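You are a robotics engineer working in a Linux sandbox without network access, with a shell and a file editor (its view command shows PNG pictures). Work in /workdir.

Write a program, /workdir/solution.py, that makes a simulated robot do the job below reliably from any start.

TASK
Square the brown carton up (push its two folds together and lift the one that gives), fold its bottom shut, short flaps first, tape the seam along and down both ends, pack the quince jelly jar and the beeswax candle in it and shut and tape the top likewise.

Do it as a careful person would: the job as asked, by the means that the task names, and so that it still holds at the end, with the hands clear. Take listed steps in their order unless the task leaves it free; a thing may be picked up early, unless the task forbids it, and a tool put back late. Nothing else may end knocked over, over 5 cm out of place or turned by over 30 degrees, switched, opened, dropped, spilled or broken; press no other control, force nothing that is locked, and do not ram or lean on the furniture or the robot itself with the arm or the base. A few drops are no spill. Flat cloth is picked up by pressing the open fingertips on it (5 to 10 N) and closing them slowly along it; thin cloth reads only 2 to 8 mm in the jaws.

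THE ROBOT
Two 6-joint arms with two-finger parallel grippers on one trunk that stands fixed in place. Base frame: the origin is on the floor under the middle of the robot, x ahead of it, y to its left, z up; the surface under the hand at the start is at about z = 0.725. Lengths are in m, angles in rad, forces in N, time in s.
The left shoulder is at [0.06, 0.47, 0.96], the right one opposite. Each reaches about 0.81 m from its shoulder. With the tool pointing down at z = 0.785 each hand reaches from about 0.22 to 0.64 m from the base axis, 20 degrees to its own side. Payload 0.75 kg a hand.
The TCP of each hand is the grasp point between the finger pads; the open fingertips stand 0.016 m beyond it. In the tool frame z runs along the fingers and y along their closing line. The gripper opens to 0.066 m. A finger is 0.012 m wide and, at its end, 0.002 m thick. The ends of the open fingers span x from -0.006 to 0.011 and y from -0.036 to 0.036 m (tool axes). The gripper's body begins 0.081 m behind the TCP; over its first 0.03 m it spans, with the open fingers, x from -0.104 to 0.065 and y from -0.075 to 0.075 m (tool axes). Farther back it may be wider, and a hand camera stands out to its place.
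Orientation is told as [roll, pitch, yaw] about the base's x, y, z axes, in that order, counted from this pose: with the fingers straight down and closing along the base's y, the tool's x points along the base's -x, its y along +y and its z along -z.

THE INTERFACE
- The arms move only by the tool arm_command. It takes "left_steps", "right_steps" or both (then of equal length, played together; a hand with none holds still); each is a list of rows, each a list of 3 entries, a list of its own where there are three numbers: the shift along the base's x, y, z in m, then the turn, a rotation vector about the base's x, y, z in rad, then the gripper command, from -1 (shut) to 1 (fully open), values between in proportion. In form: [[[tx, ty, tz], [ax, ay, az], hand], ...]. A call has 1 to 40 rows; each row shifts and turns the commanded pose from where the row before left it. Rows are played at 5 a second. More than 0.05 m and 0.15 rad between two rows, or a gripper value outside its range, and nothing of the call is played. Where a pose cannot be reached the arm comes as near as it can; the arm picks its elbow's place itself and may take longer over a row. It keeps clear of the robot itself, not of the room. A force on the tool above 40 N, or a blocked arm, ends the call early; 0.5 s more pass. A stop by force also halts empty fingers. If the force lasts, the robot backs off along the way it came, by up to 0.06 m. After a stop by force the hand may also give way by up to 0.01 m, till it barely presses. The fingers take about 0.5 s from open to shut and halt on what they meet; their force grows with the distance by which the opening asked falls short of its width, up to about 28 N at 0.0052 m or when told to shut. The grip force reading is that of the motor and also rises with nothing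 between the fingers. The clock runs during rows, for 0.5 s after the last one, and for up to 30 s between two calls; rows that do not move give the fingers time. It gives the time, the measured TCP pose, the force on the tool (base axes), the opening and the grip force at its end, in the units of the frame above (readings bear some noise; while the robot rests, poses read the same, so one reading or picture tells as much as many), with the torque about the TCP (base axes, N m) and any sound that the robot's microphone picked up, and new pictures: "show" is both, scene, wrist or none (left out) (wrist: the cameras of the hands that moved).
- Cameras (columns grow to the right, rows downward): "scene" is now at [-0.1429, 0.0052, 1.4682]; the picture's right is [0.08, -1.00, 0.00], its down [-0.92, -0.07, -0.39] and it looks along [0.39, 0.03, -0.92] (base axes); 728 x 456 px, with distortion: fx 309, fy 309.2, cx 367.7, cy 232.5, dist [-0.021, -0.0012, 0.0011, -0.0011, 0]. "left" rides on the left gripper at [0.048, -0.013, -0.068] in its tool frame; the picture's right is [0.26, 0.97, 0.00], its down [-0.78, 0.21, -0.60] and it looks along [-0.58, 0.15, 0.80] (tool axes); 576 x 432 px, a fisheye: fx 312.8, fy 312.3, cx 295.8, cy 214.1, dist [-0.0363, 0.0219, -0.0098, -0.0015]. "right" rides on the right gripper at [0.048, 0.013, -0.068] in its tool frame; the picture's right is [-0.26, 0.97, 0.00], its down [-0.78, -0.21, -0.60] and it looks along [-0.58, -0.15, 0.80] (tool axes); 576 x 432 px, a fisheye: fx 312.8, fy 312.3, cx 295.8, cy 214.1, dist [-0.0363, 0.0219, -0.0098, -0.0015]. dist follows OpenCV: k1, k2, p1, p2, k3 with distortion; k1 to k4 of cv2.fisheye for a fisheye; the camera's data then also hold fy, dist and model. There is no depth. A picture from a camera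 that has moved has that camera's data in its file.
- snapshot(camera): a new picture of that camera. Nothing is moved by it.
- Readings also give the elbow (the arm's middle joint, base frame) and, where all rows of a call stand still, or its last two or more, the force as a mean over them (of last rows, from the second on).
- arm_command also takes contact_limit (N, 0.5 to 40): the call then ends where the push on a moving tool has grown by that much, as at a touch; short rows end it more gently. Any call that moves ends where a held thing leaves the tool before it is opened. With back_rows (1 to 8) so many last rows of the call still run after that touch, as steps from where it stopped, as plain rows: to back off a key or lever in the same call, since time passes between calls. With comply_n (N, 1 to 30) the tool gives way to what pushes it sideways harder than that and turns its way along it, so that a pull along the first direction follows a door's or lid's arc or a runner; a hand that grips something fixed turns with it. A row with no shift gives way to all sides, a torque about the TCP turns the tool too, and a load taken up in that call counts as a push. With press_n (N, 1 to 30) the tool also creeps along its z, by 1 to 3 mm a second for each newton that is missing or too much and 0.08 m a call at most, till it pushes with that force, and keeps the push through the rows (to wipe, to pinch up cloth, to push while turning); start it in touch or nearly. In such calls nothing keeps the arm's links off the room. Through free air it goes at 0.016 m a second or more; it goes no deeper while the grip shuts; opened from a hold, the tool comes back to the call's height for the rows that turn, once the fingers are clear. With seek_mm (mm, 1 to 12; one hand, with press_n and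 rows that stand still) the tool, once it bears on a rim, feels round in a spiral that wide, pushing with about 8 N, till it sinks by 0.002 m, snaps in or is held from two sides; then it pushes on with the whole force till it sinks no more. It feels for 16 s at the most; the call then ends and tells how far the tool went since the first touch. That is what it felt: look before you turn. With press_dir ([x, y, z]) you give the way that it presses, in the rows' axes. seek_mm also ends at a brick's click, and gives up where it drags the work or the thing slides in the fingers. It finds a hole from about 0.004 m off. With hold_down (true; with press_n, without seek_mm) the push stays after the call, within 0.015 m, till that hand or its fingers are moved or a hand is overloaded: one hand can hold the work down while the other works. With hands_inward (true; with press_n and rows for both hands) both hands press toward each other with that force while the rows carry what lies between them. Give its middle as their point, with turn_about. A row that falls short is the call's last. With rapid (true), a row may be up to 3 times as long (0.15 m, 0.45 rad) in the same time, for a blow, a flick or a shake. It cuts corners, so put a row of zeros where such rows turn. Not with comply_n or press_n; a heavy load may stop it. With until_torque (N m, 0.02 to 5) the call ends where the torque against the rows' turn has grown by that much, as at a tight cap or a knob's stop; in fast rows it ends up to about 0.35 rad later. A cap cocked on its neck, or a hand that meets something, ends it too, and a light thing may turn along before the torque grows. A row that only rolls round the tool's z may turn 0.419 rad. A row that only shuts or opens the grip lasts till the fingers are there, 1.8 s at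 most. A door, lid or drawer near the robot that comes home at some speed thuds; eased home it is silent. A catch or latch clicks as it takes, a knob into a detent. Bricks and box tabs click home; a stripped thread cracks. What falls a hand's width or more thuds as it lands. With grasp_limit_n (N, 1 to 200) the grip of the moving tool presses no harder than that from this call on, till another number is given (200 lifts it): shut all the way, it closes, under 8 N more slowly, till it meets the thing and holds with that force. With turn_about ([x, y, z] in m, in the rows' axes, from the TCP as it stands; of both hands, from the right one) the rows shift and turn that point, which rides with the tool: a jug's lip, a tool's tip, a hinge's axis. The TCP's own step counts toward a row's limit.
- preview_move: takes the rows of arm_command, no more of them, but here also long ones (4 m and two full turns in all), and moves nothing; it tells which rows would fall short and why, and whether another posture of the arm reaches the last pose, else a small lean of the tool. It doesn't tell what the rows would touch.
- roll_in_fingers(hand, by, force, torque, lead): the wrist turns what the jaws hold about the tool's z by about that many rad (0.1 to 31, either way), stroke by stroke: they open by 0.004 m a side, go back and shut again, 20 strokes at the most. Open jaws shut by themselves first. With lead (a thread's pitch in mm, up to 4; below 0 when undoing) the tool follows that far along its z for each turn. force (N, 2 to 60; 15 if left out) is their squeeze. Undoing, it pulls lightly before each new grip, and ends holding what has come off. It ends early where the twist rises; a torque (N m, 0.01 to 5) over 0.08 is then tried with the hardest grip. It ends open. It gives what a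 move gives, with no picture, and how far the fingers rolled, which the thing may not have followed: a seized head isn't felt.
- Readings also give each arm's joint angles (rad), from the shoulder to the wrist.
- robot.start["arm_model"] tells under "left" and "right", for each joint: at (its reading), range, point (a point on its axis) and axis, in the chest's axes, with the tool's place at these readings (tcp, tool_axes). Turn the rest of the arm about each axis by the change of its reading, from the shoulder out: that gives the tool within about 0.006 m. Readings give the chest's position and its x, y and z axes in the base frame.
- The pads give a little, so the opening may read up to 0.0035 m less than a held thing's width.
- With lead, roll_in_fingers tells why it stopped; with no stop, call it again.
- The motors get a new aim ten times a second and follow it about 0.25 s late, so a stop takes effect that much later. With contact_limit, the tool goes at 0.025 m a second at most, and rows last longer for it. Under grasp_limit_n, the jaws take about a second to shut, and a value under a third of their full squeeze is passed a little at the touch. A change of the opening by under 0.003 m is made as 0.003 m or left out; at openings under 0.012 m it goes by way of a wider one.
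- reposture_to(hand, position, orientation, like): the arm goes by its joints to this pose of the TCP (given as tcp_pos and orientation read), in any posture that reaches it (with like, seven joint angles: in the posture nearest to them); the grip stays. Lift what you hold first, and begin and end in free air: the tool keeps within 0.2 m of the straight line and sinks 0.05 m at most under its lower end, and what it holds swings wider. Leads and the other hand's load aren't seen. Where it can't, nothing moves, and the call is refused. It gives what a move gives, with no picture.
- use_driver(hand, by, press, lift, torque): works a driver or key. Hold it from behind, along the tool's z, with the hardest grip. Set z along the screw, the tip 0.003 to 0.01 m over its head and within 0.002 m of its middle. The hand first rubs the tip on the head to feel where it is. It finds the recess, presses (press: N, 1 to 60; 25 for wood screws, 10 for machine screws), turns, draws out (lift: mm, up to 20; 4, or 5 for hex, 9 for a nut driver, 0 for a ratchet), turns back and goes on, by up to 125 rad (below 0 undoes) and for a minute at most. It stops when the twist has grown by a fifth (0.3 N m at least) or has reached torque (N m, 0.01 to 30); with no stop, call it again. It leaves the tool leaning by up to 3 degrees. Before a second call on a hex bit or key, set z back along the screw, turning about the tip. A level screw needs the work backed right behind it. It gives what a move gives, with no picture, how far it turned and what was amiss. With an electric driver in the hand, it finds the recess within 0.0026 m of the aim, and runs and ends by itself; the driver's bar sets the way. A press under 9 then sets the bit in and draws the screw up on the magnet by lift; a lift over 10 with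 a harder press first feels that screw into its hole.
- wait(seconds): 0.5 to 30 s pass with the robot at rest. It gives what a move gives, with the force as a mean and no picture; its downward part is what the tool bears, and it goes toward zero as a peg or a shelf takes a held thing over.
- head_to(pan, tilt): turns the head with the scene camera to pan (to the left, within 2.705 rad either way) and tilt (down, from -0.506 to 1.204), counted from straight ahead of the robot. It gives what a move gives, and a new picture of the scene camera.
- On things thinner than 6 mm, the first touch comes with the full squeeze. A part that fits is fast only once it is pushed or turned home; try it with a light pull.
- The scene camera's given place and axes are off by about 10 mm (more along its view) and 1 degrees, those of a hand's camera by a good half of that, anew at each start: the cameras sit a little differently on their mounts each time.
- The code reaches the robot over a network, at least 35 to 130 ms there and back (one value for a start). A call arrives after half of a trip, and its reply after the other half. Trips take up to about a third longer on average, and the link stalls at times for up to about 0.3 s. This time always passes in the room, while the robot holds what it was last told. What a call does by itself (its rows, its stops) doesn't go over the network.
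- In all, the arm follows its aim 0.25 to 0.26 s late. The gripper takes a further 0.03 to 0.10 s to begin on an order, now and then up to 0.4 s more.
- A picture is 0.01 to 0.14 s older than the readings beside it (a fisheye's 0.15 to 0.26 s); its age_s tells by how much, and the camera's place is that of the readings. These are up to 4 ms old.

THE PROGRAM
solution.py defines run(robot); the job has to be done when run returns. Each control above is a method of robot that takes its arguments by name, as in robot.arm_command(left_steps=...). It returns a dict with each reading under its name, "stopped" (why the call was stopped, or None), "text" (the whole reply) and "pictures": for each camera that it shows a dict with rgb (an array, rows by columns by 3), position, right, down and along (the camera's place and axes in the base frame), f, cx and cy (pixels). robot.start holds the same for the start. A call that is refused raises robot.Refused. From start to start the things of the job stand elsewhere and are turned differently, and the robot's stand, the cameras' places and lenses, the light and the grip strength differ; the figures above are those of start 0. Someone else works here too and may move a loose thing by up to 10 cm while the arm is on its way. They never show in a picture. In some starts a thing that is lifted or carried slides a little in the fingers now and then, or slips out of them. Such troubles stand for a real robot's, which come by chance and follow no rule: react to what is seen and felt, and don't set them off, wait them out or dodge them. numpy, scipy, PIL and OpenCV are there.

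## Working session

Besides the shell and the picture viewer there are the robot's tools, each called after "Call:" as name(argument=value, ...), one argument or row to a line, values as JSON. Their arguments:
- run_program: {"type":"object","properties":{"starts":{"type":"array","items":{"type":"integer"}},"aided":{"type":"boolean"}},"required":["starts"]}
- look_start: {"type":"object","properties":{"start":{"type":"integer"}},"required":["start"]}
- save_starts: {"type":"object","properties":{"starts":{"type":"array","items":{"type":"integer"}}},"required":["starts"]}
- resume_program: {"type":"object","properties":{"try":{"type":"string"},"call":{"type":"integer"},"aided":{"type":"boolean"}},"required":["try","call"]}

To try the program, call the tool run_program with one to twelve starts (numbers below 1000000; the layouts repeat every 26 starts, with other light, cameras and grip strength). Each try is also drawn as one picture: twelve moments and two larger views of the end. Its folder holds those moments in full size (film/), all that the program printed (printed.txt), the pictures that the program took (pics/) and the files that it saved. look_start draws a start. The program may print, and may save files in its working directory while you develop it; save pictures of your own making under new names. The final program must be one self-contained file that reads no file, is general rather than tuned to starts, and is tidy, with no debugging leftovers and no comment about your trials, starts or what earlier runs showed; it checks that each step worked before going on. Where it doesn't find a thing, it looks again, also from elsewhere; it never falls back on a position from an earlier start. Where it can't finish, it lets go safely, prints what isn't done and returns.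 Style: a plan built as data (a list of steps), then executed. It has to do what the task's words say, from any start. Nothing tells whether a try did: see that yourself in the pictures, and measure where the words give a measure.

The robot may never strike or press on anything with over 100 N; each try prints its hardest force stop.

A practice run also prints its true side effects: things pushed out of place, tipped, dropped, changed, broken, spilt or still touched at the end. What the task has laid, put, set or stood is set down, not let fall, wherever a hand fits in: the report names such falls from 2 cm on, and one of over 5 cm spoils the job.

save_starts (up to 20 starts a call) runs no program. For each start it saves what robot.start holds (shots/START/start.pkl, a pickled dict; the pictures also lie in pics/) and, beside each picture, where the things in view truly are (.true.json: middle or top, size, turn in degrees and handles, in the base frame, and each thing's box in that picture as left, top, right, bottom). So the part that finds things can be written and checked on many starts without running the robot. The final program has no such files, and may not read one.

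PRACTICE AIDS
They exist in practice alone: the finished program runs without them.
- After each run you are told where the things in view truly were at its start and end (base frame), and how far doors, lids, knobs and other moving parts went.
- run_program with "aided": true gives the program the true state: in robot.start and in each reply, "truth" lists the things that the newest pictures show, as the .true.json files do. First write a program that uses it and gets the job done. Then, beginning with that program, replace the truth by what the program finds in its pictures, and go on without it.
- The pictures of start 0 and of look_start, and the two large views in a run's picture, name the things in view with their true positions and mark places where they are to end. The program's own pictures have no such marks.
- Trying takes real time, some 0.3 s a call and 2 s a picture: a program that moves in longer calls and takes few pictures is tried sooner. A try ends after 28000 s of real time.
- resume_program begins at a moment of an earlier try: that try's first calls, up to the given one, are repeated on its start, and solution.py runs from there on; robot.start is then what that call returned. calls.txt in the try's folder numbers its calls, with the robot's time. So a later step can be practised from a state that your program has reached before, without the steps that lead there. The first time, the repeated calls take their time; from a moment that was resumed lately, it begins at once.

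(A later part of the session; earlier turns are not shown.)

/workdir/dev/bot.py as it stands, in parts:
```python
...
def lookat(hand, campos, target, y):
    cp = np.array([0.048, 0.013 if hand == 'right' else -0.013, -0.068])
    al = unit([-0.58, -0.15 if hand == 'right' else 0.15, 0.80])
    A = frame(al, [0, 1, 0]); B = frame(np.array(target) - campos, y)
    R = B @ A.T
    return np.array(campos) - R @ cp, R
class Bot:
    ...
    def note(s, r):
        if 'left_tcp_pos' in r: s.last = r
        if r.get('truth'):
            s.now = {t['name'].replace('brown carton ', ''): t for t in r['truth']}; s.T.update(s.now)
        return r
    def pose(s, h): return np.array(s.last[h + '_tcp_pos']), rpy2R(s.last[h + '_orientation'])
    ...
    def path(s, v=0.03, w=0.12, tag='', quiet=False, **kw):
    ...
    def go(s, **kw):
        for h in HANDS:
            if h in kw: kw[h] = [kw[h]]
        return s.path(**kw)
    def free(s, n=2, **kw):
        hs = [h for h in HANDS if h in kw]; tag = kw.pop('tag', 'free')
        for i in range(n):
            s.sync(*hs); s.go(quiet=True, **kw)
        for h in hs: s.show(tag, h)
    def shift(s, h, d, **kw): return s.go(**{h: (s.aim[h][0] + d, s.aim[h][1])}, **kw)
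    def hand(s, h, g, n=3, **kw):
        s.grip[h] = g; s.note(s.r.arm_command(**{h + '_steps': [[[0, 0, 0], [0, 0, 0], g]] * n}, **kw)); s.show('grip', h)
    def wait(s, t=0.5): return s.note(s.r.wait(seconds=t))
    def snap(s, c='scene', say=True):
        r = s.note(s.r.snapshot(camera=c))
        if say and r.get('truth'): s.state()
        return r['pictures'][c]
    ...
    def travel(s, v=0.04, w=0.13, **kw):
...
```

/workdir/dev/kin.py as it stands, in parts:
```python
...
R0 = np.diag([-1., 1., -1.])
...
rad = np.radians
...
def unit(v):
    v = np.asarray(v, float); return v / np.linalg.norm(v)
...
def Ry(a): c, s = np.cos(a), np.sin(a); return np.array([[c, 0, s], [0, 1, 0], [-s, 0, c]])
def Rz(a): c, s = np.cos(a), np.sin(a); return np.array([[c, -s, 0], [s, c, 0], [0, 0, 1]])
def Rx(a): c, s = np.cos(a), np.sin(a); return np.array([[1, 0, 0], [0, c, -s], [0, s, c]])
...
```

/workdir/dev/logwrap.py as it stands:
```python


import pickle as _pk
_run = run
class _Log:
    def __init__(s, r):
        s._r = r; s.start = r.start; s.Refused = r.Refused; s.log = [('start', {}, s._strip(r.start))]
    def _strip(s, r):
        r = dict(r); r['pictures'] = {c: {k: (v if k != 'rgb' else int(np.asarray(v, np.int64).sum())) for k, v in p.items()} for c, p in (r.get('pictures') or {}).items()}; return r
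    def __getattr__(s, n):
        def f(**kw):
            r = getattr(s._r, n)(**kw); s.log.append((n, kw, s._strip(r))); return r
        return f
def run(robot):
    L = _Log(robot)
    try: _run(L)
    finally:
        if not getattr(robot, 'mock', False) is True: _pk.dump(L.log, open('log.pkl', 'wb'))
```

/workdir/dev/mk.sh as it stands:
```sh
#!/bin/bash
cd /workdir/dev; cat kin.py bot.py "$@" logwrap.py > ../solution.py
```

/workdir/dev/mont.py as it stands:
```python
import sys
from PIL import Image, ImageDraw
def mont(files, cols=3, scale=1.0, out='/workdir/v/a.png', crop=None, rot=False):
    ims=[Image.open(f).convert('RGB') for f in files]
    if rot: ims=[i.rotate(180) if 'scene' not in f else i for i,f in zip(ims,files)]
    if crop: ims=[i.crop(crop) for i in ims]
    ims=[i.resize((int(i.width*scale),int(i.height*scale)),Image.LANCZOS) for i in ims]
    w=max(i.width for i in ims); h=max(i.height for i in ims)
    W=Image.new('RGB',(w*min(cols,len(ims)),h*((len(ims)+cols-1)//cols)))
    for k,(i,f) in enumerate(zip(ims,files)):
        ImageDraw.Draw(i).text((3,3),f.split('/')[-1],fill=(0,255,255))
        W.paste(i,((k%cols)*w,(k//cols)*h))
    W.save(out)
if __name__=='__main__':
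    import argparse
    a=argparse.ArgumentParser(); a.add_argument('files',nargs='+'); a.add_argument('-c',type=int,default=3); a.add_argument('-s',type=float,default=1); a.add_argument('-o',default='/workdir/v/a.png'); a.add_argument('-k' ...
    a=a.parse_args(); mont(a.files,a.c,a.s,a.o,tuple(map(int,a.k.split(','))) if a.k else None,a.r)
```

View /workdir/v/a.png

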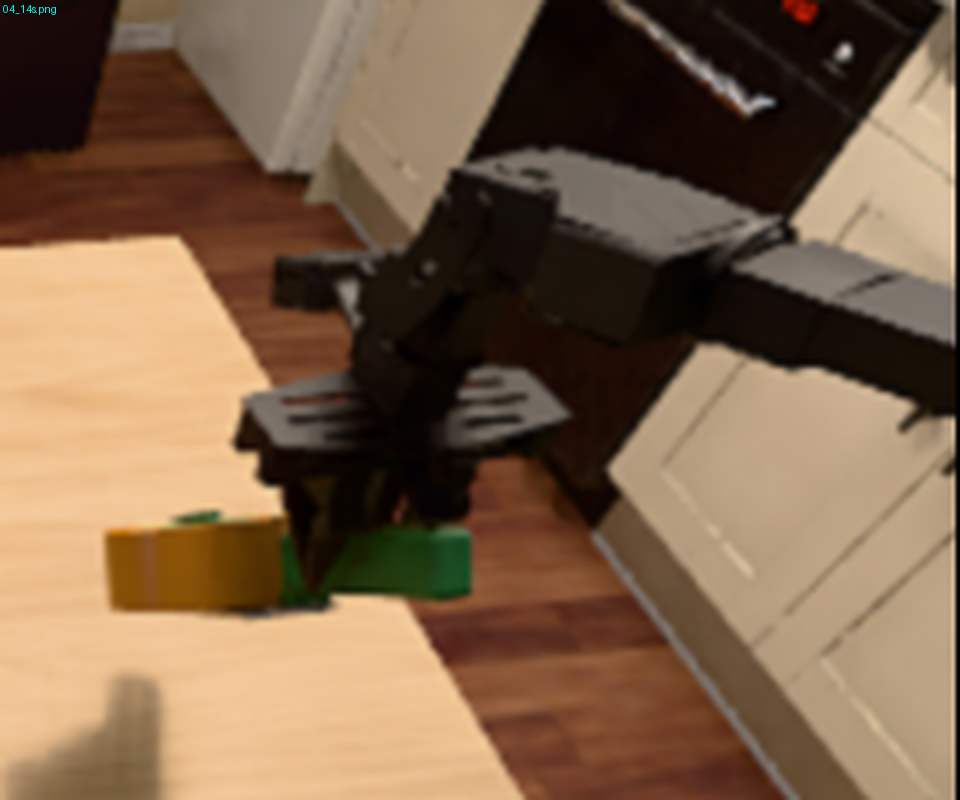

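```bash
cd /workdir; cat > dev/e6.py <<'EOF'
def run(robot):
    b = Bot(robot)
    p, R = b.pose('right')
    for a in (10, 20, 30, 45, 60, 75, 90):
        b.go(right=(p, Rx(rad(a)) @ R), w=0.05, tag=str(a)); print(b.last['right_ft_torque'], b.last['right_grasp_force'])
        b.snap('right')
        if b.last['stopped']: break
EOF
dev/mk.sh e6.py; python3 dev/mock.py runs/008_start1 8 2>&1 | grep -v TRUE | grep -E '!!!| q |Error'
```

```text
(no output)
```

Call:
resume_program(
  try="runs/008_start1",
  call=8,
  aided=true,
)

```text
start 1: the program ran to its end; ended at 21 s after 10 calls; force stops 0; side effects: none; picture: runs/009_start1/film.png
truly, at the start (base frame, m): brown carton middle [0.388, 0.061, 0.727], turned -83.0 degrees; quince jelly jar middle [0.427, 0.333, 0.763], turned -81.0 degrees; brown carton inside top [0.344, 0.055, 0.793], turned -83.0 degrees; beeswax candle middle [0.338, 0.319, 0.76], turned 9.0 degrees; brown carton back bottom flap middle [0.322, -0.079, 0.735], turned to 0.0 degrees (shut 90.0, open 0.0); brown carton back wall middle [0.405, -0.068, 0.735], turned to 178.0 degrees (shut 90.0, open 0.0); brown carton front bottom flap middle [0.305, 0.05, 0.727], turned to 0.0 degrees (shut 90.0, open 0.0); brown carton left bottom flap middle [0.304, 0.085, 0.733], turned to 0.0 degrees (shut 90.0, open 0.0); brown carton back top flap middle [0.488, -0.057, 0.735], turned to 0.0 degrees (shut 90.0, open 0.0); brown carton left wall middle [0.384, 0.096, 0.733], turned to 2.0 degrees (shut 90.0, open 0.0); brown carton front top flap middle [0.471, 0.072, 0.727], turned to 0.0 degrees (shut 90.0, open 0.0); brown carton left top flap middle [0.463, 0.106, 0.733], turned to 0.0 degrees (shut 90.0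, open 0.0); gift tray middle [0.383, 0.326, 0.732], turned -81.0 degrees; green tape gun middle [0.35, -0.374, 0.754], turned 2.0 degrees; carton leaflet middle [0.774, -0.034, 0.858], turned -77.0 degrees
truly, at the end (base frame, m): brown carton middle [0.387, 0.063, 0.73], turned -82.0 degrees; quince jelly jar middle [0.427, 0.333, 0.763], turned -81.0 degrees; brown carton inside top [0.343, 0.054, 0.797], turned -82.0 degrees; beeswax candle middle [0.338, 0.319, 0.76], turned 9.0 degrees; gift tray middle [0.383, 0.326, 0.732], turned -81.0 degrees; green tape gun middle [0.413, -0.16, 0.758], turned -16.0 degrees; brown carton right bottom flap middle [0.331, -0.112, 0.727], turned to 0.4 degrees (shut 90.0, open 0.0); brown carton back bottom flap middle [0.322, -0.078, 0.734], turned to -0.5 degrees (shut 90.0, open 0.0); brown carton back wall middle [0.405, -0.066, 0.734], turned to 178.0 degrees (shut 90.0, open 0.0); brown carton left top flap middle [0.461, 0.108, 0.738], turned to 0.1 degrees (shut 90.0, open 0.0); brown carton left wall middle [0.382, 0.097, 0.738], turned to 2.0 degrees (shut 90.0, open 0.0)
truly, parts that move: brown carton back bottom flap turns from 90 (shut) to 0 (open) degrees: 0 at the start, -0.5 to 0 on the way, -0.5 at the end; brown carton back wall turns from 90 (shut) to 0 (open) degrees: 178 at the start, 178 to 178 on the way, 178 at the end; brown carton front bottom flap turns from 90 (shut) to 0 (open) degrees: 0 at the start, 0 to 0 on the way, 0 at the end; brown carton left bottom flap turns from 90 (shut) to 0 (open) degrees: 0 at the start, 0 to 0 on the way, 0 at the end; brown carton back top flap turns from 90 (shut) to 0 (open) degrees: 0 at the start, 0 to 0 on the way, 0 at the end; brown carton left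 wall turns from 90 (shut) to 0 (open) degrees: 2 at the start, 2 to 2 on the way, 2 at the end; brown carton front top flap turns from 90 (shut) to 0 (open) degrees: 0 at the start, 0 to 0 on the way, 0 at the end; brown carton left top flap turns from 90 (shut) to 0 (open) degrees: 0 at the start, 0 to 0.1 on the way, 0.1 at the end
10 r t 15.1 p [ 0.301 -0.393  0.996] e [ 2. -1.  4.] [-0.2 -0.4 -0.5] F [2.5, 0.7, -4.1] op 0.0216 
[-0.18, 0.3, 0.02] 32.5
   TRUE bbf=0 bw=178 gun [0.344, -0.368, 0.958] y12.0 t45 ltf=0 lw=2 rbf=-0 rw=2 ton [0.388, 0.061, 0.727] y-83.0 t0
20 r t 16.6 p [ 0.302 -0.394  0.996] e [ 3. -1.  5.] [-0.2 -0.4 -1.3] F [1.7, 0.7, -3.9] op 0.0216 
[-0.22, 0.22, 0.01] 33.3
   TRUE bbf=0 bw=178 gun [0.346, -0.361, 0.965] y20.0 t47 ltf=0 lw=2 rbf=-0 rw=2 ton [0.388, 0.061, 0.727] y-83.0 t0
30 r t 18.2 p [ 0.301 -0.394  0.999] e [ 2. -2.  8.] [-0.2 -1.2 -1.5] F [-0.6, -0.2, -3.6] op 0.0216 
[-0.21, 0.19, 0.03] 32.9
   TRUE bbf=0 bw=178 gun [0.347, -0.355, 0.976] y26.0 t50 ltf=0 lw=2 rbf=-0 rw=2 ton [0.388, 0.061, 0.727] y-83.0 t0
45 r t 20.1 p [ 0.302 -0.393  1.001] e [ 3. -0. 10.] [ 0.1 -1.4 -1.6] F [0.1, 0.0, 0.0] op 0.0264 
[-0.03, -0.01, -0.02] 0.1
   TRUE bbf=0 bw=178 gun [0.34, -0.273, 0.793] y6.0 t117 ltf=0 lw=2 ton [0.388, 0.061, 0.727] y-83.0 t0
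60 r t 20.6 p [ 0.302 -0.392  1.001] e [ 2.  1. 10.] [-14.5  -1.   -1.6] F [-0.9, 0.0, 0.4] op 0.0 stopped in row 1 (right hand): the held thing left the tool; the commanded pose is now the measured one
[-0.03, 0.02, 0.0] 26.2
   TRUE bbf=-0 bw=178 gun [0.413, -0.16, 0.758] y-16.0 t174 ltf=0 lw=2 rbf=0 ton [0.387, 0.063, 0.73] y-82.0 t2
```

```bash
cd /workdir; cat > dev/e6.py <<'EOF'
def rel(b):
    g = b.T['green tape gun']; p, R = b.pose('right')
    gx = unit(np.array(g['centre']) - g['handles'][0])
    print('      in tool: handle', (np.array(g['handles'][0]) - p) @ R, 'dir', gx @ R, 'T', b.last['right_ft_torque'], b.last['right_grasp_force'])
def run(robot):
    b = Bot(robot)
    b.snap('right')
    g = b.T['green tape gun']; A = Rz(rad(g['yaw'])); hp = np.array(g['handles'][0]) + A @ [0.046, 0, 0]
    R = A @ R0
    b.free(right=(hp, R), v=0.015)
    b.shift('right', -0.03 * Z, v=0.004, contact_limit=3)
    b.hand('right', -1, 5); b.snap('right'); rel(b)
    b.shift('right', 0.15 * Z, v=0.02); b.snap('right'); rel(b)
    p, R = b.pose('right')
    for a in (15, 30, 45, 60, 75, 90):
        b.go(right=(p, Rx(rad(a)) @ R), w=0.05, tag=str(a))
        b.snap('right', False); rel(b)
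        if b.last['right_grasp_force'] < 10 or b.last['stopped']: break
EOF
dev/mk.sh e6.py; python3 dev/mock.py runs/008_start1 4 2>&1 | grep -v TRUE | grep -E '!!!| q |Error'
```

```text
(no output)
```

Call:
resume_program(
  try="runs/008_start1",
  call=4,
  aided=true,
)

```text
start 1: the program ran to its end; ended at 27 s after 20 calls; force stops 0; side effects: gift tape gun is still touched; picture: runs/010_start1/film.png
truly, at the start (base frame, m): brown carton middle [0.388, 0.061, 0.727], turned -83.0 degrees; quince jelly jar middle [0.427, 0.333, 0.763], turned -81.0 degrees; brown carton inside top [0.344, 0.055, 0.793], turned -83.0 degrees; beeswax candle middle [0.338, 0.319, 0.76], turned 9.0 degrees; brown carton back bottom flap middle [0.322, -0.079, 0.735], turned to 0.0 degrees (shut 90.0, open 0.0); brown carton back wall middle [0.405, -0.068, 0.735], turned to 178.0 degrees (shut 90.0, open 0.0); brown carton front bottom flap middle [0.305, 0.05, 0.727], turned to 0.0 degrees (shut 90.0, open 0.0); brown carton left bottom flap middle [0.304, 0.085, 0.733], turned to 0.0 degrees (shut 90.0, open 0.0); brown carton back top flap middle [0.488, -0.057, 0.735], turned to 0.0 degrees (shut 90.0, open 0.0); brown carton left wall middle [0.384, 0.096, 0.733], turned to 2.0 degrees (shut 90.0, open 0.0); brown carton front top flap middle [0.471, 0.072, 0.727], turned to 0.0 degrees (shut 90.0, open 0.0); brown carton left top flap middle [0.463, 0.106, 0.733], turned to 0.0 degrees (shut 90.0, open 0.0); gift tray middle [0.383, 0.326, 0.732], turned -81.0 degrees; green tape gun middle [0.35, -0.374, 0.754], turned 2.0 degrees; carton leaflet middle [0.774, -0.034, 0.858], turned -77.0 degrees
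truly, at the end (base frame, m): brown carton middle [0.388, 0.061, 0.727], turned -83.0 degrees; quince jelly jar middle [0.427, 0.333, 0.763], turned -81.0 degrees; brown carton inside top [0.344, 0.055, 0.793], turned -83.0 degrees; beeswax candle middle [0.338, 0.319, 0.76], turned 9.0 degrees; green tape gun middle [0.424, -0.386, 0.849], turned -1.0 degrees; gift tray middle [0.383, 0.326, 0.732], turned -81.0 degrees; brown carton right bottom flap middle [0.33, -0.113, 0.729], turned to -0.0 degrees (shut 90.0, open 0.0); brown carton right wall middle [0.409, -0.103, 0.729], turned to 2.0 degrees (shut 90.0, open 0.0); brown carton back bottom flap middle [0.322, -0.079, 0.735], turned to 0.0 degrees (shut 90.0, open 0.0); brown carton back wall middle [0.405, -0.068, 0.735], turned to 178.0 degrees (shut 90.0, open 0.0); brown carton back top flap middle [0.488, -0.057, 0.735], turned to 0.0 degrees (shut 90.0, open 0.0); brown carton left top flap middle [0.463, 0.106, 0.733], turned to 0.0 degrees (shut 90.0, open 0.0); brown carton left wall middle [0.384, 0.096, 0.733], turned to 2.0 degrees (shut 90.0, open 0.0)
truly, parts that move: brown carton back bottom flap turns from 90 (shut) to 0 (open) degrees: 0 at the start, 0 to 0 on the way, 0 at the end; brown carton back wall turns from 90 (shut) to 0 (open) degrees: 178 at the start, 178 to 178 on the way, 178 at the end; brown carton front bottom flap turns from 90 (shut) to 0 (open) degrees: 0 at the start, 0 to 0 on the way, 0 at the end; brown carton left bottom flap turns from 90 (shut) to 0 (open) degrees: 0 at the start, 0 to 0 on the way, 0 at the end; brown carton back top flap turns from 90 (shut) to 0 (open) degrees: 0 at the start, 0 to 0 on the way, 0 at the end; brown carton left wall turns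 from 90 (shut) to 0 (open) degrees: 2 at the start, 2 to 2 on the way, 2 at the end; brown carton front top flap turns from 90 (shut) to 0 (open) degrees: 0 at the start, 0 to 0 on the way, 0 at the end; brown carton left top flap turns from 90 (shut) to 0 (open) degrees: 0 at the start, 0 to 0 on the way, 0 at the end
   TRUE bbf=0 btf=0 bw=178 gun [0.35, -0.374, 0.754] y2.0 t0 ltf=0 lw=2 rbf=-0 rw=2 ton [0.388, 0.061, 0.727] y-83.0 t0
free r t 8.8 p [ 0.302 -0.393  0.753] e [-1. -1. -1.] [-0.1  0.4  0.2] F [-2.2, 0.1, 0.8] op 0.0528 
 r t 10.6 p [ 0.301 -0.393  0.741] e [-2. -1. 17.] [-0.1  0.5  0.7] F [-1.0, 0.9, 8.9] op 0.0524 stopped in row 6 (right hand): the force on the tool changed by as much as was asked; the commanded pose now lies on the row's line, as far along as the tool got
grip r t 12.3 p [ 0.302 -0.395  0.741] e [ 1. -2.  0.] [ 0.2 -0.1 -0.4] F [-1.5, -2.4, 4.7] op 0.0196 
   TRUE bbf=0 btf=0 bw=178 fbf=0 gun [0.351, -0.378, 0.754] y2.0 t0 ltf=0 lw=2 ton [0.388, 0.061, 0.727] y-83.0 t0
      in tool: handle [ 0.044 -0.003 -0.013] dir [-0.981  0.194 -0.006] T [-0.23, -0.03, 0.12] 32.7
 r t 14.7 p [ 0.298 -0.395  0.882] e [-3. -2. -8.] [-0.2  1.5 -0.7] F [0.5, 0.5, -6.1] op 0.0196 
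   TRUE bbf=0 btf=0 bw=178 gun [0.348, -0.378, 0.892] y2.0 t4 ltf=0 lw=2 rbf=-0 rw=2 ton [0.388, 0.061, 0.727] y-83.0 t0
      in tool: handle [ 0.043 -0.002 -0.015] dir [-0.983  0.178  0.039] T [-0.06, 0.3, 0.01] 32.6
15 r t 16.5 p [ 0.299 -0.395  0.881] e [ 2. -0. -1.] [-0.4  0.3 -1. ] F [1.2, 0.4, -3.8] op 0.0196 
      in tool: handle [ 0.042  0.002 -0.016] dir [-0.983  0.182  0.037] T [-0.1, 0.35, 0.04] 32.5
30 r t 18.4 p [ 0.3   -0.395  0.882] e [ 3. -1. -1.] [-0.2  0.7 -1.5] F [-0.3, 0.3, -3.8] op 0.0196 
      in tool: handle [ 0.04   0.005 -0.016] dir [-0.985  0.169  0.02 ] T [-0.09, 0.28, -0.03] 33.5
45 r t 20.3 p [ 0.299 -0.395  0.881] e [ 1.  0. -1.] [-0.3  1.8 -1.7] F [0.3, -0.8, -3.1] op 0.0196 
      in tool: handle [ 0.038  0.007 -0.015] dir [-0.984  0.179  0.   ] T [-0.07, 0.31, -0.01] 32.7
60 r t 22.2 p [ 0.297 -0.394  0.881] e [-1.  1. -1.] [-0.3  3.  -1.6] F [-1.2, 0.5, -3.3] op 0.0196 
      in tool: handle [ 0.035  0.008 -0.016] dir [-0.982  0.186 -0.01 ] T [-0.07, 0.32, 0.02] 32.7
75 r t 24.1 p [ 0.298 -0.393  0.881] e [ 1.  2. -1.] [-0.2  3.2 -1.3] F [-2.4, 1.2, -3.0] op 0.0196 
      in tool: handle [ 0.033  0.008 -0.015] dir [-0.981  0.192 -0.019] T [-0.04, 0.33, 0.01] 32.6
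90 r t 26.5 p [ 0.299 -0.392  0.882] e [ 2.  2. -0.] [-0.4  4.3 -0.6] F [-0.9, 0.0, -3.0] op 0.0312 
      in tool: handle [-0.034 -0.002  0.005] dir [-0.964 -0.265 -0.021] T [-0.13, 0.55, 0.02] 32.7
```

```bash
cd /workdir; cat > dev/e5.py <<'EOF'
def rel(b):
    g = b.T['green tape gun']; p, R = b.pose('right')
    gx = unit(np.array(g['centre']) - g['handles'][0])
    print('      in tool: handle', (np.array(g['handles'][0]) - p) @ R, 'dir', gx @ R, 'T', b.last['right_ft_torque'], [t for n, t in b.now.items() if 'tape' in n and 'gun' not in n])
def gunpose(roller, s, lam):
    gx = -np.cos(lam) * Z - np.sin(lam) * s; gz = np.cross(Z, s); G = np.column_stack([gx, np.cross(gz, gx), gz])
    return roller + G @ [-.19, .035, -0.013], G @ R0
def run(robot):
    b = Bot(robot); s = -X
    def look():
        b.snap('left', False); rel(b)
    p0, Rs = b.pose('right'); p1, R1 = gunpose(np.array([0.53, -0.23, 0.79]), s, 0)
    b.path(right=[(p0 + (p1 - p0) * np.array([t, t, min(1, 2 * t)]), Rz(-t * np.pi / 2) @ Ry(t * np.pi / 2) @ R0) for t in np.linspace(0, 1, 21)[1:]], w=0.08)
    b.travel(left=lookat('left', np.array([0.38, 0.02, 0.85]), np.array([0.45, -0.23, 0.77]), [1, 0, 0]))
    b.free(right=gunpose(np.array([0.53, -0.23, 0.765]), s, 0)); look()
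    b.shift('right', -0.05 * Z, v=0.004, contact_limit=5, tag='touch'); look(); b.snap('right', False)
    for i in range(4):
        b.shift('right', -0.03 * X, v=0.006); look()
    b.snap('right', False)
    b.shift('right', 0.03 * Z, v=0.008); look()
    p, R = b.aim['right']; ro = p - R @ R0 @ [-.19, .035, -0.013]
    for lam in (-15, -30, -45):
        b.path(right=[gunpose(ro, s, rad(l)) for l in np.linspace(lam + 15, lam, 4)], tag=f'lam{lam}', w=0.05); look()
    b.shift('right', 0.04 * Z - 0.04 * X, v=0.008); look()
    b.snap()
EOF
dev/mk.sh e5.py; python3 dev/mock.py runs/010_start1 7 2>&1 | grep -v TRUE | grep -E '!!!| q |Error'; sed -n 9,13p runs/010_start1/calls.txt
```

```text
   q [ 52.  46.  72.  32.  34. -56.] [ 52.  46.  72.  32.  34. -56.]
9 12.3 s arm_command
10 12.4 s snapshot
11 14.7 s arm_command
12 14.7 s snapshot
13 16.5 s arm_command
```

Call:
resume_program(
  try="runs/010_start1",
  call=11,
  aided=true,
)

```text
start 1: the program ran to its end; ended at 51 s after 28 calls; force stops 0; side effects: gift carton front bottom is still touched; gift tape gun is still touched; picture: runs/011_start1/film.png
truly, at the start (base frame, m): brown carton middle [0.388, 0.061, 0.727], turned -83.0 degrees; quince jelly jar middle [0.427, 0.333, 0.763], turned -81.0 degrees; brown carton inside top [0.344, 0.055, 0.793], turned -83.0 degrees; beeswax candle middle [0.338, 0.319, 0.76], turned 9.0 degrees; brown carton back bottom flap middle [0.322, -0.079, 0.735], turned to 0.0 degrees (shut 90.0, open 0.0); brown carton back wall middle [0.405, -0.068, 0.735], turned to 178.0 degrees (shut 90.0, open 0.0); brown carton front bottom flap middle [0.305, 0.05, 0.727], turned to 0.0 degrees (shut 90.0, open 0.0); brown carton left bottom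 flap middle [0.304, 0.085, 0.733], turned to 0.0 degrees (shut 90.0, open 0.0); brown carton back top flap middle [0.488, -0.057, 0.735], turned to 0.0 degrees (shut 90.0, open 0.0); brown carton left wall middle [0.384, 0.096, 0.733], turned to 2.0 degrees (shut 90.0, open 0.0); brown carton front top flap middle [0.471, 0.072, 0.727], turned to 0.0 degrees (shut 90.0, open 0.0); brown carton left top flap middle [0.463, 0.106, 0.733], turned to 0.0 degrees (shut 90.0, open 0.0); gift tray middle [0.383, 0.326, 0.732], turned -81.0 degrees; green tape gun middle [0.35, -0.374, 0.754], turned 2.0 degrees; carton leaflet middle [0.774, -0.034, 0.858], turned -77.0 degrees
truly, at the end (base frame, m): quince jelly jar middle [0.427, 0.333, 0.763], turned -81.0 degrees; brown carton inside top [0.197, 0.053, 0.794], turned -27.0 degrees; beeswax candle middle [0.338, 0.319, 0.76], turned 9.0 degrees; green tape gun middle [0.494, -0.134, 0.806], turned 113.0 degrees; brown carton back bottom flap middle [0.295, -0.041, 0.735], turned to 0.0 degrees (shut 90.0, open 0.0); brown carton back wall middle [0.333, 0.033, 0.735], turned to 178.0 degrees (shut 90.0, open 0.0); brown carton back top flap middle [0.371, 0.108, 0.735], turned to 0.1 degrees (shut 90.0, open 0.0); brown carton front top flap middle [0.256, 0.167, 0.727], turned to 0.0 degrees (shut 90.0, open 0.0); brown carton left wall middle [0.186, 0.109, 0.733], turned to 2.0 degrees (shut 90.0, open 0.0); brown carton left top flap middle [0.223, 0.18, 0.733], turned to 0.0 degrees (shut 90.0, open 0.0); carton leaflet middle [0.774, -0.034, 0.858], turned -77.0 degrees; gift tray middle [0.383, 0.326, 0.732], turned -81.0 degrees
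truly, parts that move: brown carton back bottom flap turns from 90 (shut) to 0 (open) degrees: 0 at the start, 0 to 0 on the way, 0 at the end; brown carton back wall turns from 90 (shut) to 0 (open) degrees: 178 at the start, 178 to 178 on the way, 178 at the end; brown carton front bottom flap turns from 90 (shut) to 0 (open) degrees: 0 at the start, 0 to 0 on the way, -0 at the end; brown carton left bottom flap turns from 90 (shut) to 0 (open) degrees: 0 at the start, 0 to 0 on the way, 0 at the end; brown carton back top flap turns from 90 (shut) to 0 (open) degrees: 0 at the start, 0 to 0.1 on the way, 0.1 at the end; brown carton left wall turns from 90 (shut) to 0 (open) degrees: 2 at the start, 2 to 2 on the way, 2 at the end; brown carton front top flap turns from 90 (shut) to 0 (open) degrees: 0 at the start, 0 to 0 on the way, 0 at the end; brown carton left top flap turns from 90 (shut) to 0 (open) degrees: 0 at the start, 0 to 0 on the way, 0 at the end
. -1. -1.] [-4.   1.2 -0.2] F [0.0, -0.2, -3.4] op 0.0208 
 l t 28.9 p [ 0.397 -0.052  0.818] e [-5.  5. -6.] [ 0.6  0.8 -0.6] F [-2.2, 3.3, 0.9] op 0.066 
   q [ 52.  46.  73.  33.  34. -57.] [ 52.  46.  72.  32.  34. -56.]
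free r t 30.4 p [ 0.565 -0.217  0.954] e [-0.  0. -2.] [ 0.7  0.3 -0. ] F [-0.8, -0.3, 2.6] op 0.0208 
      in tool: handle [-0.018  0.005 -0.001] dir [-0.798  0.109  0.592] T [0.22, 0.25, -0.11] []
touch r t 33.8 p [ 0.562 -0.217  0.901] e [-3.  0. -4.] [0.3 0.4 0.2] F [-2.7, 0.2, 1.8] op 0.0208 
      in tool: handle [-0.018  0.005  0.007] dir [-0.563  0.102  0.82 ] T [0.13, 0.19, -0.09] []
 r t 35.6 p [ 0.533 -0.217  0.886] e [ -2.   0. -19.] [0.1 1.1 0.2] F [3.7, 0.7, -3.0] op 0.0208 
      in tool: handle [-0.017  0.006  0.008] dir [-0.49   0.106  0.865] T [0.04, 0.08, -0.11] []
 r t 37.3 p [ 0.502 -0.216  0.886] e [ -3.   1. -19.] [-0.2  0.9  0.2] F [3.5, 0.4, -4.2] op 0.0208 
      in tool: handle [-0.016  0.007  0.009] dir [-0.491  0.106  0.865] T [-0.03, 0.1, -0.13] []
 r t 39.0 p [ 0.473 -0.218  0.889] e [ -2.  -1. -16.] [-0.2  0.2 -0. ] F [3.7, -0.8, -5.3] op 0.0208 
      in tool: handle [-0.017  0.008  0.009] dir [-0.503  0.118  0.856] T [-0.17, 0.0, -0.12] []
 r t 40.7 p [ 0.45  -0.223  0.892] e [  5.  -6. -13.] [-0.  -1.2 -1.3] F [5.4, -1.5, -4.9] op 0.02 
      in tool: handle [-0.016  0.009  0.008] dir [-0.52   0.171  0.837] T [-0.12, -0.21, -0.52] []
 r t 42.3 p [ 0.444 -0.216  0.919] e [ -1.   1. -16.] [-0.3 -0.7  0.1] F [4.0, 0.7, -6.6] op 0.02 
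      in tool: handle [-0.018  0.01   0.004] dir [-0.61   0.215  0.763] T [-0.17, -0.14, -0.32] []
lam-15 r t 44.4 p [ 0.487 -0.214  0.914] e [-6.  3. -6.] [ 0.2 -0.3  0.5] F [-2.6, -1.4, -0.7] op 0.02 
      in tool: handle [-0.017  0.006  0.003] dir [-0.642  0.218  0.735] T [0.01, 0.19, 0.01] []
lam-30 r t 46.5 p [ 0.531 -0.214  0.888] e [-5.  3. -4.] [ 0.3 -0.5  0.1] F [-2.5, -0.7, 0.9] op 0.02 
      in tool: handle [-0.016  0.002  0.002] dir [-0.651  0.201  0.732] T [0.17, 0.19, -0.03] []
lam-45 r t 48.6 p [ 0.567 -0.217  0.854] e [-3.  0. -0.] [ 1.2 -0.9 -0.3] F [-3.6, -2.6, 3.8] op 0.02 
      in tool: handle [-0.016 -0.002  0.007] dir [-0.517  0.158  0.841] T [0.31, 0.16, 0.13] []
 r t 50.9 p [ 0.525 -0.217  0.871] e [ -4.   0. -24.] [-0.4 -1.3 -0.2] F [5.3, -0.1, -7.0] op 0.0204 
      in tool: handle [-0.016  0.     0.006] dir [-0.543  0.226  0.809] T [-0.48, -0.37, -0.31] []
   TRUE bbf=0 btf=0 bw=178 ftf=0 gun [0.494, -0.134, 0.806] y113.0 t130 lbf=0 ltf=0 lw=2
```

```bash
cd /workdir; python3 dev/mont.py $(ls runs/011_start1/film/*.png | sed -n '1,6p') -c 3 -s 1.4 -k 230,40,640,330;  python3 dev/mont.py $(ls runs/011_start1/pics/*left.png | sed -n '1,6p') -c 3 -s 0.8 -r -o v/b.png
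```

```text
(no output)
```

View /workdir/v/a.png

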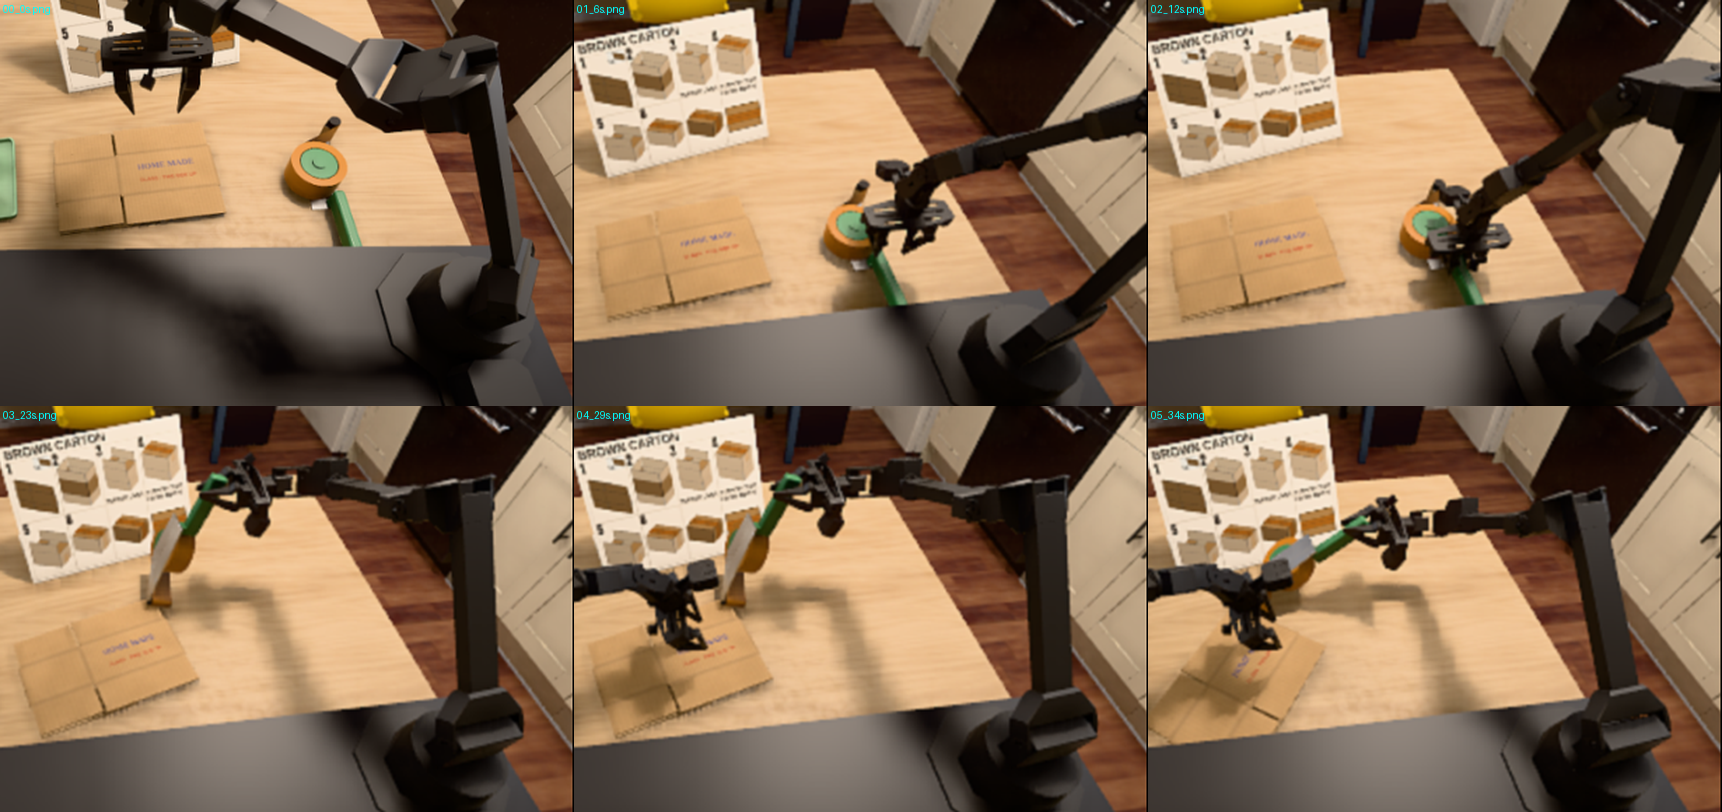

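```bash
cd /workdir; cat > dev/e6.py <<'EOF'
def rel(b):
    b.snap('right', False)
    g = b.T['green tape gun']; p, R = b.pose('right')
    gx = unit(np.array(g['centre']) - g['handles'][0])
    print('      in tool: handle', (np.array(g['handles'][0]) - p) @ R, 'dir', gx @ R, 'tilt', g['tilt'], 'T', b.last['right_ft_torque'], b.last['right_grasp_force'])
def run(robot):
    b = Bot(robot)
    b.snap('right')
    g = b.T['green tape gun']; A = Rz(rad(g['yaw'])); hp = np.array(g['handles'][0]) + A @ [0.0, 0, 0]
    R = A @ R0
    b.free(right=(hp + 0.05 * Z, R), v=0.015)
    b.free(right=(hp - 0.005 * Z, R), v=0.015)
    b.hand('right', -1, 8, grasp_limit_n=12); rel(b)
    piv = hp + A @ [0.244, 0, -0.029]; p0 = b.aim['right'][0]
    def at(a, t): 
        return piv + A @ Ry(rad(a)) @ A.T @ (p0 - piv), A @ Ry(rad(t)) @ R0
    for a in (15, 30, 45):
        b.path(right=[at(x, 0) for x in np.linspace(a - 10, a, 3)], v=0.015, tag=f'a{a}'); rel(b)
    b.hand('right', -1, 5, grasp_limit_n=200); rel(b)
    b.path(right=[at(x, x - 45) for x in np.linspace(50, 70, 5)], v=0.015, tag=f'a70'); rel(b)
    b.shift('right', 0.05 * Z, v=0.01); rel(b)
    p = b.aim['right'][0]
    b.go(right=(p + 0.02 * Z, A @ Ry(rad(45)) @ R0), w=0.05); rel(b)
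    b.wait(10); rel(b)
    b.go(right=(np.array([0.5, -0.25, 1.03]), Rz(-np.pi / 2) @ Ry(rad(45)) @ R0), w=0.08); rel(b)
    b.snap()
EOF
dev/mk.sh e6.py; python3 dev/mock.py runs/008_start1 4 2>&1 | grep -v TRUE | grep -E '!!!| q |Error'
```

```text
!!!!!! right ('limit/jump', array([ 10.,  35.,  54.,   7., 133.,  10.]), array([ 10.,  37.,  51.,   8., 137.,  11.]))
!!!!!! right ('limit/jump', array([  7.,  37.,  50.,  28., 129.,  42.]), array([  7.,  37.,  52.,  31., 127.,  46.]))
```

Call:
resume_program(
  try="runs/008_start1",
  call=4,
  aided=true,
)

```text
start 1: the program ran to its end; ended at 45 s after 26 calls; force stops 0; side effects: none; picture: runs/012_start1/film.png
truly, at the start (base frame, m): brown carton middle [0.388, 0.061, 0.727], turned -83.0 degrees; quince jelly jar middle [0.427, 0.333, 0.763], turned -81.0 degrees; brown carton inside top [0.344, 0.055, 0.793], turned -83.0 degrees; beeswax candle middle [0.338, 0.319, 0.76], turned 9.0 degrees; brown carton back bottom flap middle [0.322, -0.079, 0.735], turned to 0.0 degrees (shut 90.0, open 0.0); brown carton back wall middle [0.405, -0.068, 0.735], turned to 178.0 degrees (shut 90.0, open 0.0); brown carton front bottom flap middle [0.305, 0.05, 0.727], turned to 0.0 degrees (shut 90.0, open 0.0); brown carton left bottom flap middle [0.304, 0.085, 0.733], turned to 0.0 degrees (shut 90.0, open 0.0); brown carton back top flap middle [0.488, -0.057, 0.735], turned to 0.0 degrees (shut 90.0, open 0.0); brown carton left wall middle [0.384, 0.096, 0.733], turned to 2.0 degrees (shut 90.0, open 0.0); brown carton front top flap middle [0.471, 0.072, 0.727], turned to 0.0 degrees (shut 90.0, open 0.0); brown carton left top flap middle [0.463, 0.106, 0.733], turned to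 0.0 degrees (shut 90.0, open 0.0); gift tray middle [0.383, 0.326, 0.732], turned -81.0 degrees; green tape gun middle [0.35, -0.374, 0.754], turned 2.0 degrees; carton leaflet middle [0.774, -0.034, 0.858], turned -77.0 degrees
truly, at the end (base frame, m): brown carton middle [0.388, 0.066, 0.73], turned -83.0 degrees; quince jelly jar middle [0.427, 0.333, 0.763], turned -81.0 degrees; brown carton inside top [0.344, 0.058, 0.797], turned -83.0 degrees; beeswax candle middle [0.338, 0.319, 0.76], turned 9.0 degrees; green tape gun middle [0.46, -0.264, 0.776], turned -91.0 degrees; gift tray middle [0.383, 0.326, 0.732], turned -81.0 degrees; brown carton right top flap middle [0.489, -0.088, 0.727], turned to -0.0 degrees (shut 90.0, open 0.0); brown carton right wall middle [0.409, -0.098, 0.727], turned to 2.0 degrees (shut 90.0, open 0.0); brown carton back top flap middle [0.488, -0.053, 0.734], turned to 0.5 degrees (shut 90.0, open 0.0); brown carton back wall middle [0.405, -0.063, 0.734], turned to 178.0 degrees (shut 90.0, open 0.0); brown carton back bottom flap middle [0.322, -0.074, 0.734], turned to 0.1 degrees (shut 90.0, open 0.0); carton leaflet middle [0.774, -0.034, 0.858], turned -77.0 degrees; brown carton left top flap middle [0.463, 0.11, 0.737], turned to 0.2 degrees (shut 90.0, open 0.0); brown carton left wall middle [0.384, 0.1, 0.738], turned to 2.0 degrees (shut 90.0, open 0.0); brown carton front top flap middle [0.472, 0.076, 0.73], turned to 0.1 degrees (shut 90.0, open 0.0)
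truly, parts that move: brown carton back bottom flap turns from 90 (shut) to 0 (open) degrees: 0 at the start, 0 to 0.1 on the way, 0.1 at the end; brown carton back wall turns from 90 (shut) to 0 (open) degrees: 178 at the start, 178 to 178 on the way, 178 at the end; brown carton front bottom flap turns from 90 (shut) to 0 (open) degrees: 0 at the start, 0 to 0 on the way, 0 at the end; brown carton left bottom flap turns from 90 (shut) to 0 (open) degrees: 0 at the start, 0 to 0 on the way, 0 at the end; brown carton back top flap turns from 90 (shut) to 0 (open) degrees: 0 at the start, 0 to 0.5 on the way, 0.5 at the end; brown carton left wall turns from 90 (shut) to 0 (open) degrees: 2 at the start, 2 to 2 on the way, 2 at the end; brown carton front top flap turns from 90 (shut) to 0 (open) degrees: 0 at the start, 0 to 0.1 on the way, 0.1 at the end; brown carton left top flap turns from 90 (shut) to 0 (open) degrees: 0 at the start, 0 to 0.2 on the way, 0.2 at the end
.754] y2.0 t0 ltf=0 lw=2 rbf=-0 rw=2 ton [0.388, 0.061, 0.727] y-83.0 t0
free r t 8.7 p [ 0.256 -0.394  0.804] e [-1.  0.  0.] [-0.2 -0.  -0.4] F [0.9, 1.1, -1.3] op 0.0528 
free r t 11.2 p [ 0.257 -0.394  0.749] e [ 0. -0. -0.] [-0.1 -0.2  0. ] F [0.5, -1.0, 0.3] op 0.0528 
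grip r t 15.6 p [ 0.256 -0.395  0.748] e [-2. -1. -1.] [-0.2  0.2  0.2] F [0.0, 0.3, -0.1] op 0.0224 
      in tool: handle [-0.001 -0.003 -0.006] dir [-0.979  0.203 -0.004] tilt 0 T [0.09, -0.09, 0.05] 9.6
a15 r t 17.6 p [ 0.264 -0.396  0.805] e [-8. -2. -6.] [-0.7  1.3  0.6] F [0.2, -0.1, -3.9] op 0.022 
      in tool: handle [-0.004 -0.003 -0.003] dir [-0.962  0.18   0.207] tilt 13 T [-0.07, -0.03, 0.12] 9.9
a30 r t 19.5 p [ 0.294 -0.395  0.859] e [-8. -2. -9.] [-0.6  1.7  0. ] F [-0.4, 0.0, -3.9] op 0.022 
      in tool: handle [-0.006 -0.002 -0.001] dir [-0.89   0.172  0.423] tilt 27 T [-0.13, 0.04, -0.03] 10.1
a45 r t 21.4 p [ 0.339 -0.392  0.908] e [-6. -1. -6.] [-0.2  0.8 -0.2] F [-3.1, -0.3, -2.1] op 0.022 
      in tool: handle [-0.009 -0.001  0.002] dir [-0.744  0.18   0.644] tilt 42 T [-0.15, -0.01, -0.01] 11.0
grip r t 23.1 p [ 0.339 -0.392  0.908] e [-6. -1. -6.] [-0.2  0.8 -0.1] F [-1.5, -0.1, -2.5] op 0.0216 
      in tool: handle [-0.009 -0.001  0.001] dir [-0.739  0.177  0.65 ] tilt 42 T [-0.16, -0.1, -0.02] 32.3
a70 r t 25.8 p [ 0.436 -0.388  0.958] e [-4. -0. -5.] [-0.8  0.4 -0.5] F [-4.5, 0.2, 1.0] op 0.0216 
      in tool: handle [-0.009 -0.001 -0.002] dir [-0.743  0.193  0.641] tilt 66 T [-0.29, -0.21, -0.05] 31.9
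 r t 27.4 p [ 0.437 -0.388  0.996] e [ -3.  -0. -16.] [-0.8  2.2 -0. ] F [-0.2, 0.6, -5.8] op 0.0216 
      in tool: handle [-0.009 -0.001 -0.002] dir [-0.744  0.19   0.641] tilt 68 T [-0.12, 0.15, -0.03] 31.8
 r t 29.3 p [ 0.441 -0.387  1.012] e [  1.   1. -20.] [-0.1 -8.5 -0.1] F [-5.9, -2.1, -7.0] op 0.0216 
      in tool: handle [-0.007 -0.002 -0.004] dir [-0.744  0.189  0.641] tilt 77 T [0.0, -0.49, -0.1] 32.3
      in tool: handle [-0.007 -0.002 -0.004] dir [-0.737  0.19   0.648] tilt 77 T [-0.01, -0.47, -0.03] 31.8
 r t 44.9 p [ 0.492 -0.267  1.003] e [ -8. -17. -27.] [-8.6  1.3 11. ] F [-1.1, 0.0, -1.6] op 0.0 stopped in row 19 (right hand): the held thing left the tool; the commanded pose is now the measured one
      in tool: handle [-0.062 -0.004  0.254] dir [-0.703 -0.203 -0.682] tilt 90 T [0.04, -0.07, -0.03] 26.0
   TRUE bbf=0 btf=0 bw=178 ftf=0 gun [0.46, -0.264, 0.776] y-91.0 t90 ltf=0 lw=2 rtf=-0 rw=2 ton [0.388, 0.066, 0.73] y-83.0 t2
```

```bash
cd /workdir; cat > dev/e7.py <<'EOF'
def rel(b, c='right'):
    b.snap(c, False)
    g = b.T['green tape gun']; p, R = b.pose('right')
    gx = unit(np.array(g['centre']) - g['handles'][0])
    print('      in tool: handle', (np.array(g['handles'][0]) - p) @ R, 'dir', gx @ R, 'tilt', g['tilt'], 'T', b.last['right_ft_torque'], [t for n, t in b.now.items() if 'tape' in n and 'gun' not in n])
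    if b.last['right_opening'] < 0.01: raise SystemExit
PSI = rad(42)
def gunpose(roller, s, lam):
    gx = -np.cos(lam) * Z - np.sin(lam) * s; gz = np.cross(Z, s); G = np.column_stack([gx, np.cross(gz, gx), gz])
    return roller + G @ [-.234, .035, -0.003], G @ Ry(-PSI) @ R0
def getgun(b):
    g = b.T['green tape gun']; A = Rz(rad(g['yaw'])); hp = np.array(g['handles'][0]) + A @ [0.012, 0, 0]
    R = A @ R0
    b.free(n=1, right=(hp + 0.15 * Z, R, 0.6))
    b.free(right=(hp + 0.05 * Z, R), v=0.015)
    b.free(right=(hp - 0.007 * Z, R), v=0.015)
    b.hand('right', -1, 8, grasp_limit_n=12)
    piv = hp + A @ [0.232, 0, -0.029]; p0 = b.aim['right'][0]
    def at(a, t): return piv + A @ Ry(rad(a)) @ A.T @ (p0 - piv), A @ Ry(rad(t)) @ R0
    b.path(right=[at(x, 0) for x in np.linspace(5, 45, 9)], v=0.015)
    b.hand('right', -1, 5, grasp_limit_n=200)
    b.path(right=[at(x, x - 45) for x in np.linspace(50, 65, 4)], v=0.015)
    b.shift('right', 0.07 * Z, v=0.01); rel(b)
def run(robot):
    b = Bot(robot); s = -X
    b.note(robot.head_to(pan=-0.1, tilt=0.9)); b.snap('right', False)
    if 'green tape gun' not in b.T: b.free(n=1, right=((0.3, -0.3, 1.0), R0)); b.snap('right', False)
    getgun(b)
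    b.go(right=gunpose(np.array([0.50, -0.27, 0.80]), s, rad(10)), w=0.08); rel(b)
    b.travel(left=lookat('left', np.array([0.38, 0.02, 0.87]), np.array([0.45, -0.27, 0.78]), [1, 0, 0]))
    b.free(right=gunpose(np.array([0.50, -0.27, 0.765]), s, rad(10))); rel(b, 'left')
    b.shift('right', -0.06 * Z, v=0.004, contact_limit=5, tag='touch'); rel(b, 'left'); b.snap('right', False)
    for i in range(4):
        b.shift('right', -0.03 * X, v=0.006); rel(b, 'left')
    b.shift('right', 0.03 * Z, v=0.008); rel(b, 'left')
    p, R = b.aim['right']; ro = p - R @ R0 @ Ry(PSI) @ [-.234, .035, -0.003]
    for lam in (-5, -20, -35):
        b.path(right=[gunpose(ro, s, rad(l)) for l in np.linspace(lam + 15, lam, 4)], tag=f'lam{lam}', w=0.05); rel(b, 'left')
    b.shift('right', 0.04 * Z - 0.04 * X, v=0.008); rel(b, 'left')
    b.snap()
EOF
dev/mk.sh e7.py; for s in 0 5 7; do python3 dev/mock.py shots/$s 2>&1 | grep -v TRUE | grep -E '!!!| q |Error'; done; sed -i 's/if b.last\[.right_opening.\] < 0.01: raise SystemExit//' dev/e7.py; dev/mk.sh e7.py;  for s in 0 5 7; do python3 dev/mock.py shots/$s 2>&1 | grep -v TRUE | grep -E '!!!| q |Error'; done
```

```text
   q [ 51.  44.  71.  33.  37. -57.] [ 51.  44.  71.  33.  37. -57.]
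   q [ 51.  44.  71.  33.  37. -57.] [ 51.  44.  71.  33.  37. -57.]
   q [ 51.  44.  71.  33.  37. -57.] [ 51.  44.  71.  33.  37. -57.]
```

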